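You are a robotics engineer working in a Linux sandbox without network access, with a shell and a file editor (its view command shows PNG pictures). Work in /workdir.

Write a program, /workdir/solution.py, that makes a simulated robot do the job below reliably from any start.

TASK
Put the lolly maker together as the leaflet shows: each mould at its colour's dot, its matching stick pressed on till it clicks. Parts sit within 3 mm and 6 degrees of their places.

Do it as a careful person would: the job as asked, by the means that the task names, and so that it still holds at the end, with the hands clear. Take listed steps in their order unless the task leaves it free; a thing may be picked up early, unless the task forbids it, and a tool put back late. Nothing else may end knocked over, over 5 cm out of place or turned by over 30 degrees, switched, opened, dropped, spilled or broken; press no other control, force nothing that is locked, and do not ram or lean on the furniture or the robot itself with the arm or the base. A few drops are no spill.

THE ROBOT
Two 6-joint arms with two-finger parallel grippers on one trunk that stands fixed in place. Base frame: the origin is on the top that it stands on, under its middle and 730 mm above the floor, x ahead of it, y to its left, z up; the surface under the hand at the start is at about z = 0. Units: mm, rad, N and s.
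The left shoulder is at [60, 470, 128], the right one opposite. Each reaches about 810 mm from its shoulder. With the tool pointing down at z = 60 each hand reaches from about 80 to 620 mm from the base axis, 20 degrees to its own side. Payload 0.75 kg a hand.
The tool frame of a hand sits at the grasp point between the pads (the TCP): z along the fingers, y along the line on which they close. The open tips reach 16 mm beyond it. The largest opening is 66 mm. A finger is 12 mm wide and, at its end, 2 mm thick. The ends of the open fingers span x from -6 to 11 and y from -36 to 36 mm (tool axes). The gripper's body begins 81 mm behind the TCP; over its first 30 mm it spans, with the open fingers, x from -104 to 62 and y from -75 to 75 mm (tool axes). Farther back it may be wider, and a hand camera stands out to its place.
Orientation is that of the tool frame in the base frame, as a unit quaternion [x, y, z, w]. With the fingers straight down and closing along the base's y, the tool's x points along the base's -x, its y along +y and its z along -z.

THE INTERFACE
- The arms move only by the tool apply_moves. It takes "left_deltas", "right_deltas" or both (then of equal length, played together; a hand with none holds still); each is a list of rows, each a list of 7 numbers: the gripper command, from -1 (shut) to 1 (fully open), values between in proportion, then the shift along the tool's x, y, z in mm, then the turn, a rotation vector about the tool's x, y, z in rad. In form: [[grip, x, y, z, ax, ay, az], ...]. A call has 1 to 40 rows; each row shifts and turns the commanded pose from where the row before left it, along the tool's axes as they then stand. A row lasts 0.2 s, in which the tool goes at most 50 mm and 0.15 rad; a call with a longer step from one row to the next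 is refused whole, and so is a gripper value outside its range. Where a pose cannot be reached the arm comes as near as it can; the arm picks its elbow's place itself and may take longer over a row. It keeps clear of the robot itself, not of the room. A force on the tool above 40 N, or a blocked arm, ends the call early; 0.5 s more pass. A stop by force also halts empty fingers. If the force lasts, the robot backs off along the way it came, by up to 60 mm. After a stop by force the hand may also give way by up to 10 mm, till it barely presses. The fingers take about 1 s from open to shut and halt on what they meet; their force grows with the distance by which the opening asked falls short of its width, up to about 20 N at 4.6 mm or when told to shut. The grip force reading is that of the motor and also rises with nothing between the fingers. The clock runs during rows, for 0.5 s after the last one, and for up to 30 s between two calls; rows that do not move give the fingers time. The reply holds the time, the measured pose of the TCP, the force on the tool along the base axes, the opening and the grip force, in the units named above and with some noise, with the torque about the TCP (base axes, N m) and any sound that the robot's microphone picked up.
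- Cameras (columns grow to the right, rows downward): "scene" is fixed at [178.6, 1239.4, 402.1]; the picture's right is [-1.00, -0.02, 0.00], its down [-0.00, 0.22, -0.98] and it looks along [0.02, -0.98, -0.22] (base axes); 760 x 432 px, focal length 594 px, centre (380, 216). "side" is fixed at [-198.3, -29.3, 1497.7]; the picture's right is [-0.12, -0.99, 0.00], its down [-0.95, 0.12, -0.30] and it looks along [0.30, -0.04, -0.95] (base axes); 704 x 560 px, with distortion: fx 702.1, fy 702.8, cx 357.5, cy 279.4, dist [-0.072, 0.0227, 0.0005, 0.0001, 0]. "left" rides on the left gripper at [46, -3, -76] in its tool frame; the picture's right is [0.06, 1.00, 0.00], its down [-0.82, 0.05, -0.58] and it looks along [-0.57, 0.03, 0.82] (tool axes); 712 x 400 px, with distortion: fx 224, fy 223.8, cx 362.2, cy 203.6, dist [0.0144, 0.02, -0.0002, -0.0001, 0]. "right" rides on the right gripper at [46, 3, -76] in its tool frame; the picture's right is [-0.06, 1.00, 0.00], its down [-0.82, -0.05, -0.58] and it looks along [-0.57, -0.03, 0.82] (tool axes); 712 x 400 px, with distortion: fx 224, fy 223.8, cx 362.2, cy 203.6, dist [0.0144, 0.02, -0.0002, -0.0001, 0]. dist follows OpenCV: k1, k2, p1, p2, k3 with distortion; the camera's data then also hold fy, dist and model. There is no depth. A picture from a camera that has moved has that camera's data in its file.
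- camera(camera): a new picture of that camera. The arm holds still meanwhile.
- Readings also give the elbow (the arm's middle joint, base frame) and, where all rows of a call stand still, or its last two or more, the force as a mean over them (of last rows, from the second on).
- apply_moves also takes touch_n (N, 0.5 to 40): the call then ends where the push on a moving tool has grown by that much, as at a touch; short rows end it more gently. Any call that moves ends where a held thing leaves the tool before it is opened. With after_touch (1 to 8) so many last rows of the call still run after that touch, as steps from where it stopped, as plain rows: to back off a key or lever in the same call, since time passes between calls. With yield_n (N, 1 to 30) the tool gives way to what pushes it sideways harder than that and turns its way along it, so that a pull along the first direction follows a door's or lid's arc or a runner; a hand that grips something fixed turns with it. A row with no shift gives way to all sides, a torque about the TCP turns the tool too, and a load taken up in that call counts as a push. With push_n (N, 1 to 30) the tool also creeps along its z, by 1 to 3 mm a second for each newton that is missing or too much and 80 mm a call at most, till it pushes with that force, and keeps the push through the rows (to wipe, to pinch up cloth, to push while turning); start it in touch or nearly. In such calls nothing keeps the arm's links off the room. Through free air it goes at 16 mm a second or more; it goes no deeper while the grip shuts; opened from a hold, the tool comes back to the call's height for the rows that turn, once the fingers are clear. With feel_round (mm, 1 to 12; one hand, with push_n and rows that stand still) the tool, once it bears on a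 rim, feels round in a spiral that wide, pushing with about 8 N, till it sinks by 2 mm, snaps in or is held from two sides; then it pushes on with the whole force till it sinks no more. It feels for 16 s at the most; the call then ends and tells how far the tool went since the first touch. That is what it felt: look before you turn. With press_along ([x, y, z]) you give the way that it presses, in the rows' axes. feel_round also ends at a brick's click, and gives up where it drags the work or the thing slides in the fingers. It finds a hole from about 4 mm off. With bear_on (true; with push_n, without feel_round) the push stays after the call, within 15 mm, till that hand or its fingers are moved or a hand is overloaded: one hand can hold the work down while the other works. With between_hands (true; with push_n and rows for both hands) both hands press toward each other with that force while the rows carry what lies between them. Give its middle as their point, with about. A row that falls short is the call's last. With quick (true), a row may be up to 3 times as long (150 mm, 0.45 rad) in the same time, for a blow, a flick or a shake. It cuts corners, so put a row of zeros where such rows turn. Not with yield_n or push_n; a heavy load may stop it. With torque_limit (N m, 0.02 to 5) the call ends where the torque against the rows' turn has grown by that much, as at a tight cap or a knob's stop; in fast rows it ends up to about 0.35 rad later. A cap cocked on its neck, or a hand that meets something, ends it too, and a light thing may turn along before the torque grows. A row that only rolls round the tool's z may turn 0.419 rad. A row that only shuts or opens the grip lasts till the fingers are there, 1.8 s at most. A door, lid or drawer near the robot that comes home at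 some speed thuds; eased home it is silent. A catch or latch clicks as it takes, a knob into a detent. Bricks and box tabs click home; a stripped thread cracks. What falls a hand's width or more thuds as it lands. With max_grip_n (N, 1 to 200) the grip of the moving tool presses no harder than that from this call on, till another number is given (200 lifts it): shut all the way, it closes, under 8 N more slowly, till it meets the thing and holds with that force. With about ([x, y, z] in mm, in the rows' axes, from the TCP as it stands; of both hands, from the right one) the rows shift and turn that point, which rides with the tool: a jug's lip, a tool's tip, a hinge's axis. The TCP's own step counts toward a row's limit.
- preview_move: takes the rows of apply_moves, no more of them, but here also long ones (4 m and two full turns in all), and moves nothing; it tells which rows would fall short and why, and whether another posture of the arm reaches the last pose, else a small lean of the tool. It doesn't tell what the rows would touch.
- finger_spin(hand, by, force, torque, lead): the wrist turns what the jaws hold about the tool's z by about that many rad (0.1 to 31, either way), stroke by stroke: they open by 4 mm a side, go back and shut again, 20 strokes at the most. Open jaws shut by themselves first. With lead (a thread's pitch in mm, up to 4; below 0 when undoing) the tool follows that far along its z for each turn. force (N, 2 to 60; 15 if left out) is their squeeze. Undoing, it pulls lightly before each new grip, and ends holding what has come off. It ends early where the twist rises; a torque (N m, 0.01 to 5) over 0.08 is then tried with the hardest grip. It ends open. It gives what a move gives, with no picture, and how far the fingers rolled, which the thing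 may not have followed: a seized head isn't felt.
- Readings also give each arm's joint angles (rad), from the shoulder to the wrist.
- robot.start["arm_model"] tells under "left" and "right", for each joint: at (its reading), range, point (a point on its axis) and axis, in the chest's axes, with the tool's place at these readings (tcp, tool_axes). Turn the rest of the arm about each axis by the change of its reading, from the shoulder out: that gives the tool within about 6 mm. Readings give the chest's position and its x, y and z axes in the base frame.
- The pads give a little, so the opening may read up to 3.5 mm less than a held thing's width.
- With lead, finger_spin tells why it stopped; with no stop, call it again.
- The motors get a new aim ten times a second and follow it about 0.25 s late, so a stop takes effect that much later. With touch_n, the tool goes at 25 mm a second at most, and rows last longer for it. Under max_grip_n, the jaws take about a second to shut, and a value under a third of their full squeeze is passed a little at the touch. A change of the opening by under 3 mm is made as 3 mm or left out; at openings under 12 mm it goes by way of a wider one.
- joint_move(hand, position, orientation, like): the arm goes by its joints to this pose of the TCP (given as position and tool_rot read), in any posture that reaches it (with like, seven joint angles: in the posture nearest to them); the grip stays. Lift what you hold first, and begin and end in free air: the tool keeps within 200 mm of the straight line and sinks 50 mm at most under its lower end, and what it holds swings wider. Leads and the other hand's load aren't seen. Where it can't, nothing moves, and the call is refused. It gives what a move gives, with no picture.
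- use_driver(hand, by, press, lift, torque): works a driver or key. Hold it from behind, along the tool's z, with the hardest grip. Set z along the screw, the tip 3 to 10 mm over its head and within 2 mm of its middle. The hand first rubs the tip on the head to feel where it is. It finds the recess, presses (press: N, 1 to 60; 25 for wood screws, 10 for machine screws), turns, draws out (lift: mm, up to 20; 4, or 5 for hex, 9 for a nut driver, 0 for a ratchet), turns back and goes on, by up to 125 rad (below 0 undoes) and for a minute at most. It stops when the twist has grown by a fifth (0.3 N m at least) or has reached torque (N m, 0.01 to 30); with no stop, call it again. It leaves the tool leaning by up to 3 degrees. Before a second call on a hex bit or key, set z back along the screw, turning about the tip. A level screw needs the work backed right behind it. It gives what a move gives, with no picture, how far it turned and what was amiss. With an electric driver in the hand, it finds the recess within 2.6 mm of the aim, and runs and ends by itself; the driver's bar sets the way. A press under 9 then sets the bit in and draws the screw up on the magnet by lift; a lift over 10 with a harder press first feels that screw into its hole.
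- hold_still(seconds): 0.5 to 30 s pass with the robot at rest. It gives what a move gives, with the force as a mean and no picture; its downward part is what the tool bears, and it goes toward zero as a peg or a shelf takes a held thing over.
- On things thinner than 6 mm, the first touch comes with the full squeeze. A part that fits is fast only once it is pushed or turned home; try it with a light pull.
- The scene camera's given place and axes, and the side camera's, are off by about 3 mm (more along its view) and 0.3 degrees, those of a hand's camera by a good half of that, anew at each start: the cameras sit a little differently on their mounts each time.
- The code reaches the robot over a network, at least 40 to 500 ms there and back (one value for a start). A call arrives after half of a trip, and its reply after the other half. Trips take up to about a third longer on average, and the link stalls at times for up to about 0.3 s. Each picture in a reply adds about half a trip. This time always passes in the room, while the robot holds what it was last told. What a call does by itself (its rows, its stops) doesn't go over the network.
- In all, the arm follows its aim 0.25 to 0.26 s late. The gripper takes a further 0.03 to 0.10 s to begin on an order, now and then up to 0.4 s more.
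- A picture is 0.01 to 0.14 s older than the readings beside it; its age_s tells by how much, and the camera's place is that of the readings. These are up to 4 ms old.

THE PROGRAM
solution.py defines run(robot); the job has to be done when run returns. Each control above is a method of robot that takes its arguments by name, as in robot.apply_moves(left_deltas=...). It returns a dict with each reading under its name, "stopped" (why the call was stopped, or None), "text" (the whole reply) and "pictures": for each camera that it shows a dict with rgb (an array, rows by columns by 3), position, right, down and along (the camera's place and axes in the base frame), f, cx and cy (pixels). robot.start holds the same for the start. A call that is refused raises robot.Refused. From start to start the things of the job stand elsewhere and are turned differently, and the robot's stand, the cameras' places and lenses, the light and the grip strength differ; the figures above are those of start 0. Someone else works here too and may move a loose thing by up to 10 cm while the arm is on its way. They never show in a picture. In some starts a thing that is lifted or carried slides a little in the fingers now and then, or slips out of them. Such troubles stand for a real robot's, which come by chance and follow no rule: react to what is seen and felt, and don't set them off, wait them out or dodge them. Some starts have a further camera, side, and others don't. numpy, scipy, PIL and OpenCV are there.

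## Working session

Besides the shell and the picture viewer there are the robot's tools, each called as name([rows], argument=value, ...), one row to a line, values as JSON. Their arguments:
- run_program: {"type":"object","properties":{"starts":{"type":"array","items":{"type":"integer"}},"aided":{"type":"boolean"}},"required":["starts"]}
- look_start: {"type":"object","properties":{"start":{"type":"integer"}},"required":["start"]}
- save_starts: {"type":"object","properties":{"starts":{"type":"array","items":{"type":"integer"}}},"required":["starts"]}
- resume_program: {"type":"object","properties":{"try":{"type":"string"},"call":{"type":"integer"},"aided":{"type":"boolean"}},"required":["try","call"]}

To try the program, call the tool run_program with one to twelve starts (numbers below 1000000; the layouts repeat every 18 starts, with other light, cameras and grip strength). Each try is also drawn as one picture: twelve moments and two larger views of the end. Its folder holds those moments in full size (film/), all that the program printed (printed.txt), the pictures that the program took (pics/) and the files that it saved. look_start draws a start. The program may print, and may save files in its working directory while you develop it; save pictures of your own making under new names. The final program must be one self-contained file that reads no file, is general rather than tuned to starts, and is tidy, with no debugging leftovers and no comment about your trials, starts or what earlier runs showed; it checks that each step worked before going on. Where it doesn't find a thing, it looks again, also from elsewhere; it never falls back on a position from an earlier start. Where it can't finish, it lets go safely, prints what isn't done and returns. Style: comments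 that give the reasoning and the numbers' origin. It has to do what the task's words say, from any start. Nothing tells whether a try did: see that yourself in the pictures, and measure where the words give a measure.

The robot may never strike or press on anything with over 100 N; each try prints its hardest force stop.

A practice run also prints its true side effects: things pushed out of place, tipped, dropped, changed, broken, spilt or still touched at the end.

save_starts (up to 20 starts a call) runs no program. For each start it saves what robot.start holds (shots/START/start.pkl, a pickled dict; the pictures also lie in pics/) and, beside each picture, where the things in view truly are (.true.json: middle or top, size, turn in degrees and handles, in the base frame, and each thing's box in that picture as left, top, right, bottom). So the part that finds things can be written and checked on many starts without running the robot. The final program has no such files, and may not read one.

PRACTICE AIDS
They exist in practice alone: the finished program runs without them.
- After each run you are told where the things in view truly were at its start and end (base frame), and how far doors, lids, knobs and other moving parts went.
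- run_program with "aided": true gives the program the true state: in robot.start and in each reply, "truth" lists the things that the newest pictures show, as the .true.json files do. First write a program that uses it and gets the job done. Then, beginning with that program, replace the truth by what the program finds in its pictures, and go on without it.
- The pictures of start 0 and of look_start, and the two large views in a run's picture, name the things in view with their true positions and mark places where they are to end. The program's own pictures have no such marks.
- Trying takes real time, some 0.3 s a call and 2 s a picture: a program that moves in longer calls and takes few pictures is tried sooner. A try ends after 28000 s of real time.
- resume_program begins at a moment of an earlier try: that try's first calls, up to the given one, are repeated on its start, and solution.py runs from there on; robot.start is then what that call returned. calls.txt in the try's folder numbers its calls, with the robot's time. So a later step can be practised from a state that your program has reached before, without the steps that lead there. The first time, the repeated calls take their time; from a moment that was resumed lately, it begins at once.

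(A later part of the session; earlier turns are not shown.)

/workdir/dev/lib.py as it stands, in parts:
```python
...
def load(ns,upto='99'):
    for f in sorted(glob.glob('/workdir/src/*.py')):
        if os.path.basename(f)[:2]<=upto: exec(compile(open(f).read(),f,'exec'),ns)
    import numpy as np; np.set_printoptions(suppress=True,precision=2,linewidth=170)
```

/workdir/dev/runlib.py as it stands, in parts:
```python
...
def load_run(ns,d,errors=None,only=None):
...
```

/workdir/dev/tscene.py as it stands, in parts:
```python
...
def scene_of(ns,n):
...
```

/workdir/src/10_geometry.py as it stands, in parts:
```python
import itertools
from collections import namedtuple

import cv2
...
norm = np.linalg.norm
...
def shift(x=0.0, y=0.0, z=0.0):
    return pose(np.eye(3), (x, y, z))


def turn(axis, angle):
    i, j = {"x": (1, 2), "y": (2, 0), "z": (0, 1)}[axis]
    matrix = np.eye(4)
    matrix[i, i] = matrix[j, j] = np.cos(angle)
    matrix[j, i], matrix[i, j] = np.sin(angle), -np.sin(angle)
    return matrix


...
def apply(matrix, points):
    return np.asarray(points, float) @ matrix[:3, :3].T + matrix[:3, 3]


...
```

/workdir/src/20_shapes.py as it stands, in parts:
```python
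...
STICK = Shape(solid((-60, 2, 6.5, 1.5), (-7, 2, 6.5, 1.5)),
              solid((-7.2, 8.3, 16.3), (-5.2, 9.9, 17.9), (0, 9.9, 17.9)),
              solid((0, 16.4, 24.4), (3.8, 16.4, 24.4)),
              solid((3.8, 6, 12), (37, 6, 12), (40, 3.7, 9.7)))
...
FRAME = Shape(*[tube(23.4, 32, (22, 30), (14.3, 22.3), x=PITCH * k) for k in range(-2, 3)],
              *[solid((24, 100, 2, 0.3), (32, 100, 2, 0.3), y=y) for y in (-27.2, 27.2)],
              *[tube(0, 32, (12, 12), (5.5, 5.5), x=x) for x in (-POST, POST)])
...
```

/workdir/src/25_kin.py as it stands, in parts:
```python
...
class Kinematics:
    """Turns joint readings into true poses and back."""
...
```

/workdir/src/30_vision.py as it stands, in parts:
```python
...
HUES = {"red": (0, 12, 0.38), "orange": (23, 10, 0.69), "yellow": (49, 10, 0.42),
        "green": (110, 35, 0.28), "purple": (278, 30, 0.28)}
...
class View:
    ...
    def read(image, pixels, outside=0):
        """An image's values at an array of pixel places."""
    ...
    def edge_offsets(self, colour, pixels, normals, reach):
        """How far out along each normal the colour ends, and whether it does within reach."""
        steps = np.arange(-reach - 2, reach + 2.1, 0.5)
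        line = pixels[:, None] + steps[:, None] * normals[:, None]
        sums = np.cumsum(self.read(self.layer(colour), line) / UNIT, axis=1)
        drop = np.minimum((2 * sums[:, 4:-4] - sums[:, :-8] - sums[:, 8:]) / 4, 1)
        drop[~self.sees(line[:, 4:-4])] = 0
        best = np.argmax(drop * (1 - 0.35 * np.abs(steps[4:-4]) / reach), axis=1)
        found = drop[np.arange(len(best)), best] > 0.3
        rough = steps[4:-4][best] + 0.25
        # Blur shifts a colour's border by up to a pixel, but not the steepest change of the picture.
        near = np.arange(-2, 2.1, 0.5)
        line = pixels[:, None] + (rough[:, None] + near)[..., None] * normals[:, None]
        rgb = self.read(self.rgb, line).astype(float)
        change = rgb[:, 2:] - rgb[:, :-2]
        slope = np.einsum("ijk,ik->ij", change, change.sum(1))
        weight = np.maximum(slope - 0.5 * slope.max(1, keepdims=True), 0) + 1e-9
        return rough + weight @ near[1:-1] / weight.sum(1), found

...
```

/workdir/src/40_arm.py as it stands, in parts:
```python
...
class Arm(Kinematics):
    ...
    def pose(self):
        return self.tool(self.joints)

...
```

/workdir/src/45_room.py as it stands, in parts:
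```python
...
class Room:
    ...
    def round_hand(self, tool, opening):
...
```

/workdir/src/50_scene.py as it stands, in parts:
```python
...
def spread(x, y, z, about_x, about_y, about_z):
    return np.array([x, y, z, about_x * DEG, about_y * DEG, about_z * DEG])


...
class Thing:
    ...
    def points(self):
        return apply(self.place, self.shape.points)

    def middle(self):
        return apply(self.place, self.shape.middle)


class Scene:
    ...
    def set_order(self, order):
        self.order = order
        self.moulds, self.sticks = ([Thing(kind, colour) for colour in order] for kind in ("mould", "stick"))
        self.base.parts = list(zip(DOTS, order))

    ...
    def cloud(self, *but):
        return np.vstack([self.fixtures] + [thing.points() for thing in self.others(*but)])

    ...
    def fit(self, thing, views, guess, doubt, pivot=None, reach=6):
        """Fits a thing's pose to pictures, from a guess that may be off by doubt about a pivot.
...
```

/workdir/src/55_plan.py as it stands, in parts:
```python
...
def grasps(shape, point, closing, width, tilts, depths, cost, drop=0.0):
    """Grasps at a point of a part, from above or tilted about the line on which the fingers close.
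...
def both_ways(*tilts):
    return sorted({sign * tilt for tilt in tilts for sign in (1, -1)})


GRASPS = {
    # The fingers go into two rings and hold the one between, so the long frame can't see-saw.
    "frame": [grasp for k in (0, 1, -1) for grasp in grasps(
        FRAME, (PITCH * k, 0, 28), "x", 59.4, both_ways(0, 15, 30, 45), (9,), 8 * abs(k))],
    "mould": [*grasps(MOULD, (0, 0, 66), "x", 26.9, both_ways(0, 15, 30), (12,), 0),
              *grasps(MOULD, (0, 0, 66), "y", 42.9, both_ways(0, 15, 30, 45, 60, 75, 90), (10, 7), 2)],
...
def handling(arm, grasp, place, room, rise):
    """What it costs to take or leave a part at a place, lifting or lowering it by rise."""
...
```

View /workdir/runs/012_start3/film.png

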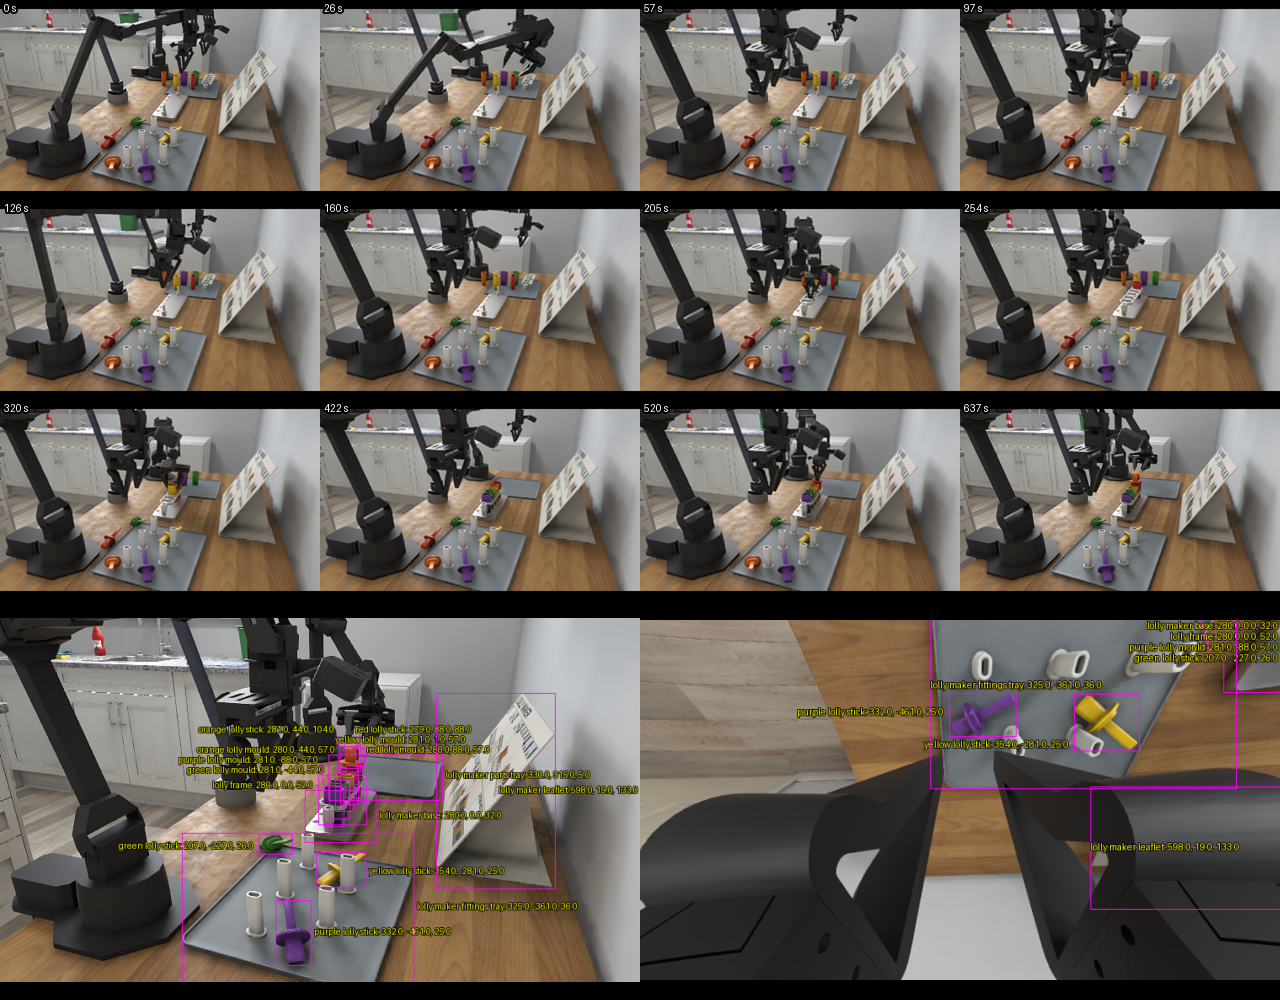

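```bash
cd /workdir && python3 - <<'EOF'
import pickle
log=pickle.load(open('runs/012_start0/calls.pkl','rb'))
for i in range(94,104):
    r=log[i][2]; s=[(t['centre'],t['yaw']) for t in r.get('truth',[]) or [] if 'frame' in t['name']]
    print(i,log[i][0],r.get('time'),r.get('left_position'),s,r.get('heard'))
EOF
python3 dev/ins.py runs/012_start0 98 104 | cut -c1-150; python3 dev/ins.py runs/012_start3 90 460 | grep settle | awk '{print $3}' | sort -n | uniq -c | tr '\n' ' '
```

```text
94 camera None None [([408.0, 254.0, 21.0], -89.0)] None
95 apply_moves 156.4 [329.2, 506.3, 224.8] [([408.0, 254.0, 21.0], -89.0)] None
96 camera None None [([408.0, 254.0, 21.0], -89.0)] None
97 apply_moves 158.1 [367.9, 508.5, 225.3] [([408.0, 254.0, 21.0], -89.0)] None
98 camera None None [([408.0, 254.0, 21.0], -89.0)] None
99 apply_moves 172.0 [410.0, 257.3, 119.2] [([408.0, 254.0, 21.0], -89.0)] None
100 camera None None [([408.0, 254.0, 21.0], -89.0)] None
101 apply_moves 174.3 [408.4, 256.4, 68.3] [([378.0, 259.0, 21.0], -88.0)] None
102 apply_moves 175.2 [409.0, 256.2, 68.1] [([378.0, 259.0, 21.0], -88.0)] None
103 camera None None [([378.0, 259.0, 21.0], -88.0)] None
99 LEG frame Lx0 4.5 False
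100 fit frame n709 sh0.96 moved 0.8/0.1 z5.0 0.5,-0.3,-0.0 ax0.1 ro0.6
103 settle 1 [[-1.1, -0.9, -1.0]]
103 fit frame n782 sh0.03 moved 1.2/1.4 z3.9 30.8,-5.1,-1.1 ax1.3 ro1.3
     22 0      16 1       2 2       1 4       1 5 
```

```bash
cd /workdir && cat > dev/v1.py <<'EOF'
import sys; sys.path.insert(0,'dev'); import lib,runlib; lib.load(globals(),'55')
T=[]
for d,ns in (('runs/009_start0',(148,150,161)),('runs/012_start3',(115,117,131))):
    log,arms,views=runlib.load_run(globals(),d,only=ns)
    T.append(np.vstack([views[n].rgb[0:270,100:612] for n in ns]))
cv2.imwrite('v/t.png',np.hstack(T)[...,::-1])
EOF
python3 dev/v1.py
```

```text
(no output)
```

View /workdir/v/t.png

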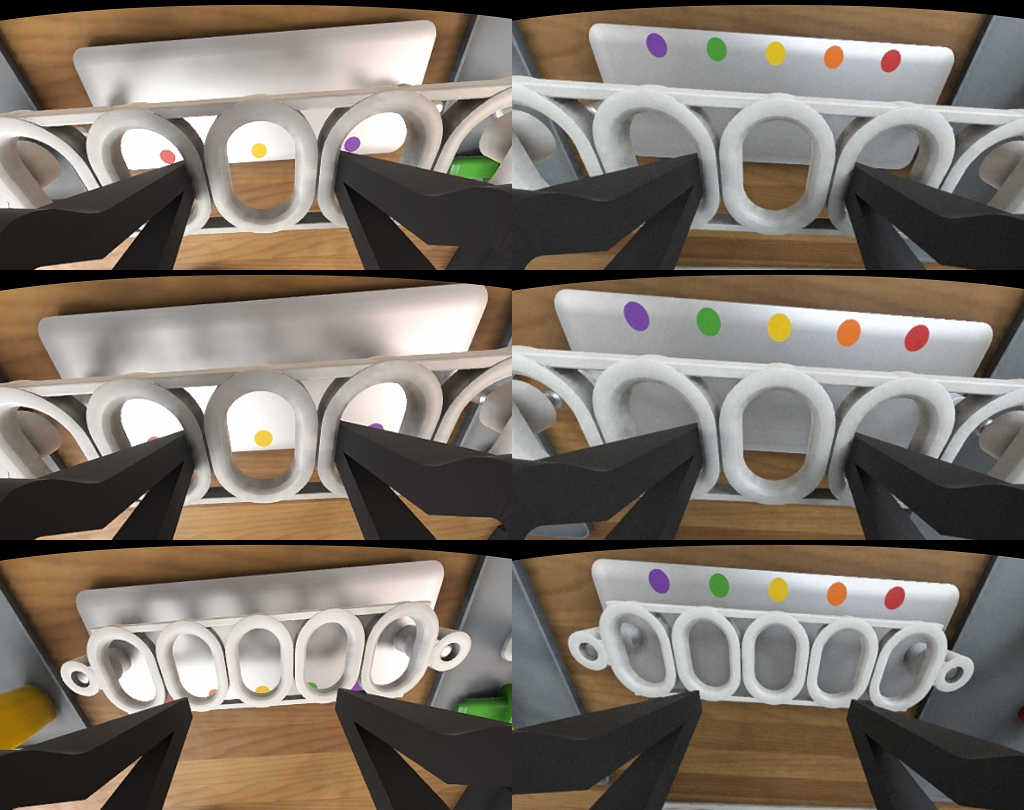

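```bash
cd /workdir && cat dev/q2.py; cat > dev/q3.py <<'EOF'
import sys; sys.path.insert(0,'dev'); import lib,tscene; lib.load(globals(),'55')
def gname(g):
    t=np.degrees(np.arccos(-g.pose[2,2])); return f"{'b' if g.pose[2,3]<-10 else ''}{'x' if abs(g.pose[0,1])>.5 else 'y'}{t:.0f}"
for n in range(18):
    start,sc=tscene.scene_of(globals(),n); arms=[Kinematics(start,s) for s in('right','left')]; out=[]
    for th in sc.sticks:
        if th.place is None: out.append('unseen'); continue
        room=sc.room(th); ok=[]
        for g in GRASPS['stick']:
            c=min(handling(a,g,th.place,room,70) for a in arms)
            if c<np.inf: ok.append((round(c+g.cost),gname(g)))
        p=th.place; tilt=np.degrees(np.arccos(p[2,2]))
        out.append(f"{th.colour[0]}({p[0,3]:.0f},{p[1,3]:.0f},{p[2,3]:.0f},t{tilt:.0f}):{len(ok)}"+(f"{min(ok)}" if ok and len(ok)<8 else ''))
        th.place=None
    print(n,' '.join(out))
EOF
python3 dev/q3.py
```

```text
import sys,time,cProfile,pstats; sys.path.insert(0,'dev'); import lib,tscene; lib.load(globals(),'55')
def gname(g):
    t=np.degrees(np.arccos(-g.pose[2,2])); return f"{'b' if g.pose[2,3]<-10 else ''}{'x' if abs(g.pose[0,1])>.5 else 'y'}{t:.0f}{'+' if g.pose[0,2]>0 else '-'}{'c' if g.pose[2,0]>0 else 'd'}"
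start,sc=tscene.scene_of(globals(),0); arms=[Kinematics(start,s) for s in('right','left')]
b=sc.base.place
sc.frame.place=b@shift(z=32)
for k,m in enumerate(sc.moulds): m.place=b@shift(44*(k-2),0,16)
_s=stopover
def stopover(thing,scene,starts,ends):
    print('starts',[(gname(l.grasp),round(l.cost,1)) for l in starts]); print('ends',[(l.arm.side[0],gname(l.grasp),round(l.cost,1)) for l in ends])
    room=scene.room(thing); p=flat_pose(150,-150,-90*DEG)@shift(z=16.8)@turn('y',108*DEG)
    print([(gname(l.grasp),round(room.round_hand(p@l.grasp.pose,36),1),round(handling(l.arm,l.grasp,p,room,60),1)) for l in ends])
    return _s(thing,scene,starts,ends)
pr=cProfile.Profile(); pr.enable()
try: plan(sc.sticks[0],b@shift(-88,0,98),arms,sc,4)
except Setback as e: print(e)
pr.disable(); pstats.Stats(pr).sort_stats('tottime').print_stats(7)
0 r(201,-425,22,t108):4(7, 'by135') o(240,-607,17,t108):45 y(398,-408,22,t108):16 g(211,-335,22,t108):49 p(360,-477,78,t0):67
1 r(243,-419,22,t108):12 o(287,-603,17,t108):45 y(354,-401,22,t108):4(9, 'y105') g(263,-284,22,t103):35 p(425,-493,22,t108):16
2 r(276,-460,78,t0):53 o(214,-611,21,t117):44 y(400,-416,22,t108):13 g(247,-369,22,t108):29 p(405,-501,22,t108):18
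3 r(161,-358,17,t108):10 o(234,-473,22,t108):37 y(348,-288,22,t108):13 g(199,-223,21,t117):22 p(336,-470,22,t108):47
4 r(285,-392,22,t108):6(6, 'by120') o(263,-529,22,t108):13 y(400,-346,22,t108):8 g(236,-320,22,t108):10 p(400,-442,22,t108):5(7, 'by105')
5 r(251,-472,22,t108):17 o(227,-547,22,t108):14 y(424,-385,22,t108):22 g(184,-363,17,t108):18 p(378,-511,78,t0):69
6 unseen o(200,-517,22,t108):10 y(369,-426,22,t108):5(9, 'y105') g(196,-359,22,t108):14 p(414,-481,22,t102):40
7 r(254,-364,22,t108):17 o(258,-531,22,t108):18 y(433,-333,22,t108):29 g(239,-293,22,t108):12 p(434,-460,22,t108):28
8 r(261,-517,23,t109):22 o(347,-554,22,t108):6(9, 'y105') y(429,-440,78,t0):61 g(314,-347,22,t91):40 p(472,-527,22,t108):26
9 r(198,-556,21,t117):6(6, 'by105') o(226,-663,22,t108):22 y(390,-460,22,t108):33 g(229,-440,22,t108):16 p(407,-581,22,t108):10
10 r(267,-339,22,t108):11 o(295,-568,17,t108):46 y(437,-285,22,t103):21 g(227,-296,22,t108):24 p(413,-431,22,t108):16
11 r(237,-414,22,t108):11 o(223,-596,23,t103):14 y(418,-379,22,t108):46 g(290,-321,22,t104):14 p(315,-493,22,t108):9
12 r(246,-452,22,t108):21 o(266,-565,21,t93):8 y(425,-376,22,t108):22 g(216,-334,22,t108):23 p(439,-508,22,t103):43
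13 r(274,-439,22,t92):6(7, 'by105') o(231,-556,22,t108):47 y(419,-416,22,t108):20 g(219,-346,22,t108):18 p(334,-505,22,t108):0
14 r(202,-444,22,t103):4(14, 'by90') o(224,-614,17,t108):23 y(318,-398,22,t108):1(14, 'y105') g(137,-306,17,t108):42 p(301,-498,22,t108):1(18, 'by75')
15 r(234,-453,22,t108):5(6, 'by105') o(216,-543,22,t108):26 y(381,-295,21,t117):36 g(163,-281,17,t108):20 p(308,-474,22,t108):8
16 r(240,-437,22,t108):7(9, 'by105') o(267,-517,21,t93):4(9, 'by90') y(389,-402,22,t108):12 g(209,-360,22,t108):34 p(411,-481,22,t108):16
17 r(217,-413,22,t108):20 o(245,-565,24,t110):18 y(347,-374,22,t108):5(9, 'y105') g(249,-342,22,t108):17 p(401,-501,22,t108):10
```

```bash
cd /workdir && cat > dev/q4.py <<'EOF'
import sys; sys.path.insert(0,'dev'); import lib,tscene; lib.load(globals(),'55')
tiles=[]
for n,k in ((13,4),(14,2),(14,4),(14,0)):
    start,sc=tscene.scene_of(globals(),n); arms=[Kinematics(start,s) for s in('right','left')]
    for t in sc.sticks[:k]: t.place=None
    th=sc.sticks[k]; im=np.full((260,260,3),255,np.uint8); c=th.middle()
    for P,col in ((sc.cloud(th),(120,120,120)),(th.points(),(0,0,255))):
        for p in P: cv2.circle(im,(int(130-(p[1]-c[1])*1.3),int(130-(p[0]-c[0])*1.3)),1,col,-1)
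    tiles.append(im); room=sc.room(th)
    for name,pt,w,deps in (('blade',(0,0,-28),13,(11,7)),('bladetip',(0,0,-45),13,(11,7)),('bladeroot',(0,0,-18),13,(11,7)),('handle',(0,0,16),24,(7,4)),('handle24',(0,0,24),24,(6,4)),('handle32',(0,0,32),24,(6,4)),('cap',(0,0,2),48.8,(8,4))):
        G=list(grasps(STICK,pt,'y',w,both_ways(45,60,75,90,100,108,120,135),deps,0))
        r=sorted(((round(room.round_hand(th.place@g.pose,g.opening),1),round(np.degrees(np.arccos(-g.pose[2,2]))),round(handling(arms[0],g,th.place,room,70),1)) for g in G),key=lambda x:(x[2],-x[0]))[:3]
        print(n,k,name,len(G),[tuple(map(float,x)) for x in r])
cv2.imwrite('v/t.png',np.hstack(tiles))
EOF
python3 dev/q4.py
```

```text
13 4 blade 54 [(-2.3, 75.0, inf), (-2.3, 75.0, inf), (-3.0, 75.0, inf)]
13 4 bladetip 62 [(-4.6, 135.0, inf), (-4.6, 135.0, inf), (-5.0, 135.0, inf)]
13 4 bladeroot 34 [(2.6, 90.0, 5.4), (2.4, 90.0, 5.7), (1.4, 90.0, 9.2)]
13 4 handle 32 [(-0.5, 90.0, inf), (-2.0, 90.0, inf), (-2.0, 90.0, inf)]
13 4 handle24 48 [(0.7, 108.0, inf), (0.0, 108.0, inf), (-0.5, 100.0, inf)]
13 4 handle32 56 [(1.1, 120.0, 14.1), (0.4, 120.0, inf), (-0.9, 108.0, inf)]
13 4 cap 64 [(8.6, 108.0, 1.4), (8.4, 120.0, 1.5), (5.6, 108.0, 2.1)]
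14 2 blade 54 [(-4.7, 75.0, inf), (-5.0, 135.0, inf), (-5.3, 135.0, inf)]
14 2 bladetip 62 [(4.5, 135.0, 2.7), (3.5, 135.0, 3.5), (4.4, 135.0, 4.6)]
14 2 bladeroot 34 [(-3.6, 90.0, inf), (-5.7, 100.0, inf), (-5.7, 90.0, inf)]
14 2 handle 32 [(0.3, 90.0, inf), (0.3, 90.0, inf), (0.3, 90.0, inf)]
14 2 handle24 48 [(2.7, 108.0, 4.4), (1.4, 108.0, 8.3), (0.5, 100.0, inf)]
14 2 handle32 56 [(2.3, 120.0, 5.4), (0.4, 120.0, inf), (0.3, 120.0, inf)]
14 2 cap 64 [(3.4, 108.0, 3.5), (2.2, 108.0, 5.5), (0.9, 108.0, inf)]
14 4 blade 54 [(1.0, 75.0, 11.7), (0.7, 90.0, inf), (-0.4, 90.0, inf)]
14 4 bladetip 62 [(-1.9, 135.0, inf), (-2.5, 135.0, inf), (-2.8, 135.0, inf)]
14 4 bladeroot 34 [(6.0, 90.0, 2.0), (4.7, 100.0, 2.6), (3.9, 100.0, 3.1)]
14 4 handle 32 [(-2.1, 90.0, inf), (-2.8, 90.0, inf), (-5.1, 90.0, inf)]
14 4 handle24 48 [(-1.1, 108.0, inf), (-1.4, 108.0, inf), (-1.9, 108.0, inf)]
14 4 handle32 56 [(-1.1, 108.0, inf), (-1.9, 120.0, inf), (-2.3, 120.0, inf)]
14 4 cap 64 [(1.0, 120.0, inf), (0.4, 120.0, inf), (-0.7, 120.0, inf)]
14 0 blade 54 [(3.8, 90.0, 9.1), (3.8, 90.0, 9.1), (-0.6, 100.0, inf)]
14 0 bladetip 62 [(-3.8, 90.0, inf), (-4.3, 135.0, inf), (-4.6, 135.0, inf)]
14 0 bladeroot 34 [(7.7, 100.0, 1.6), (6.6, 100.0, 1.8), (1.3, 90.0, 9.1)]
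14 0 handle 32 [(-15.7, 90.0, inf), (-15.7, 90.0, inf), (-16.7, 45.0, inf)]
14 0 handle24 48 [(1.3, 108.0, 9.1), (1.1, 108.0, 10.8), (-5.0, 100.0, inf)]
14 0 handle32 56 [(2.1, 120.0, 5.7), (2.2, 120.0, 6.2), (0.2, 108.0, inf)]
14 0 cap 64 [(8.6, 108.0, 1.4), (4.6, 120.0, 2.6), (4.6, 108.0, 2.6)]
```

View /workdir/v/t.png

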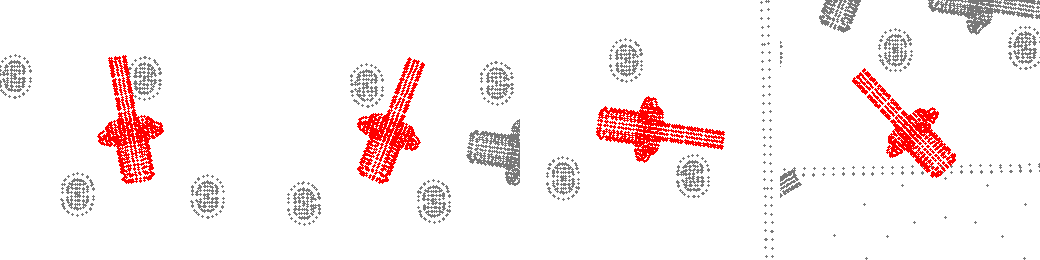

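```bash
cd /workdir && python3 - <<'EOF'
p='src/10_geometry.py'; s=open(p).read()
s=s.replace('from collections import namedtuple\n','from collections import Counter, namedtuple\nfrom dataclasses import dataclass\n')
open(p,'w').write(s)

p='src/30_vision.py'; s=open(p).read()
s=s.replace('''        drop = np.minimum((2 * sums[:, 4:-4] - sums[:, :-8] - sums[:, 8:]) / 4, 1)
''','''        drop = (2 * sums[:, 4:-4] - sums[:, :-8] - sums[:, 8:]) / 4
        if colour == "white on metal":
            # The base mirrors the lamps, and may be brighter than the plastic as well as darker.
            drop = np.maximum(1.5 * drop, -drop)
        drop = np.minimum(drop, 1)
''')
open(p,'w').write(s)
EOF
cat > dev/v2.py <<'EOF'
import sys; sys.path.insert(0,'dev'); import lib,runlib,pickle,truth; lib.load(globals(),'55')
for d,ns in (('runs/009_start0',(146,148,150,161)),('runs/012_start3',(113,115,117,131))):
    log,arms,views=runlib.load_run(globals(),d,only=ns); notes=pickle.load(open(d+'/notes.pkl','rb'))
    F={w[5]:w for k,w,i in notes if k=='fit' and w[0]=='frame'}; B={w[5]:w for k,w,i in notes if k=='fit' and w[0]=='base'}
    sc=Scene(); sc.set_order(tuple(HUES))
    for n in ns:
        v=views[n]; g=F[n][1] if n in F else B[n][2]@shift(z=36); out=[]
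        for col in('white','white on metal'):
            sc.frame.parts=[(FRAME,col)]; o=[]; p0=None
            for off in (np.eye(4),shift(z=3),shift(y=3),shift(z=-8),shift(y=8),shift(z=28)@turn('x',.2)@shift(z=-28),shift(x=20,y=15)):
                p,k,s=sc.fit(sc.frame,[v],g@off,spread(2,.7,2,1.5,4,3),pivot=v.tool,reach=8); p0=p if p0 is None else p0
                o.append(f"{s:.2f}/{norm(apply(p,[(121,0,0),(-121,0,0)])-apply(p0,[(121,0,0),(-121,0,0)]),axis=1).max():.1f}")
            print(n,col[-5:],' '.join(o),(apply(p0,[(121,0,0),(-121,0,0)])-apply(g,[(121,0,0),(-121,0,0)])).round(1).tolist())
EOF
python3 dev/v2.py
```

```text
146 white 0.78/0.0 0.77/0.5 0.79/0.4 0.40/9.7 0.07/9.2 0.79/0.6 0.03/26.3 [[0.3, -0.8, -0.6], [-0.1, -0.6, -0.4]]
146 metal 0.83/0.0 0.84/0.4 0.83/0.3 0.41/8.4 0.12/6.4 0.82/0.4 0.05/25.2 [[0.1, -0.8, -0.7], [-0.3, -0.5, -0.3]]
148 white 0.33/0.0 0.33/0.5 0.34/0.2 0.10/9.9 0.09/8.9 0.32/0.5 0.14/25.7 [[0.4, 0.1, -0.5], [0.6, 0.1, 0.6]]
148 metal 0.72/0.0 0.69/0.4 0.72/0.2 0.32/9.6 0.15/6.0 0.65/0.5 0.16/25.2 [[0.4, 0.1, -0.4], [0.5, 0.1, 0.5]]
150 white 0.35/0.0 0.34/0.3 0.34/0.2 0.09/9.4 0.07/9.7 0.33/0.1 0.04/25.0 [[0.4, 0.1, -0.5], [0.6, 0.1, 0.6]]
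150 metal 0.70/0.0 0.67/0.2 0.70/0.2 0.29/9.6 0.15/7.2 0.66/0.2 0.08/25.1 [[0.4, 0.1, -0.3], [0.5, 0.1, 0.5]]
161 white 0.42/0.0 0.40/1.5 0.45/0.6 0.42/1.3 0.08/9.3 0.42/2.6 0.17/27.9 [[-0.6, -0.5, -0.8], [-0.5, -0.5, -1.6]]
161 metal 0.70/0.0 0.71/0.1 0.70/0.1 0.61/1.9 0.19/5.2 0.65/1.0 0.15/25.6 [[0.3, -0.5, -0.6], [0.3, -0.5, -1.7]]
113 white 0.72/0.0 0.71/0.3 0.72/0.1 0.31/9.1 0.08/9.8 0.69/0.3 0.03/26.0 [[0.3, -0.3, 0.1], [0.1, -0.3, -0.9]]
113 metal 0.78/0.0 0.78/0.2 0.78/0.2 0.39/7.3 0.16/7.3 0.73/0.4 0.06/25.4 [[0.3, -0.3, 0.1], [0.1, -0.4, -0.8]]
115 white 0.69/0.0 0.69/0.2 0.67/0.1 0.30/9.0 0.12/9.4 0.66/0.1 0.16/25.2 [[-0.1, -0.1, 0.2], [-0.0, -0.1, -0.2]]
115 metal 0.73/0.0 0.75/0.2 0.62/0.3 0.34/8.1 0.17/6.7 0.70/0.4 0.16/24.9 [[-0.0, -0.1, -0.1], [-0.0, -0.1, -0.0]]
117 white 0.67/0.0 0.64/0.7 0.67/0.2 0.31/9.4 0.10/8.3 0.62/0.5 0.20/26.3 [[0.1, -0.1, -0.4], [-0.1, -0.1, 0.3]]
117 metal 0.74/0.0 0.73/0.7 0.73/0.1 0.34/8.3 0.16/5.8 0.70/0.4 0.23/25.9 [[-0.0, -0.1, -0.3], [-0.2, -0.1, 0.4]]
131 white 0.81/0.0 0.80/0.2 0.80/0.1 0.81/0.3 0.41/2.4 0.76/0.2 0.05/28.6 [[1.1, 0.2, -2.1], [1.1, 0.2, -0.9]]
131 metal 0.86/0.0 0.85/0.1 0.85/0.0 0.85/0.6 0.24/4.2 0.80/0.2 0.10/25.8 [[1.1, 0.2, -2.1], [1.1, 0.2, -0.8]]
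```

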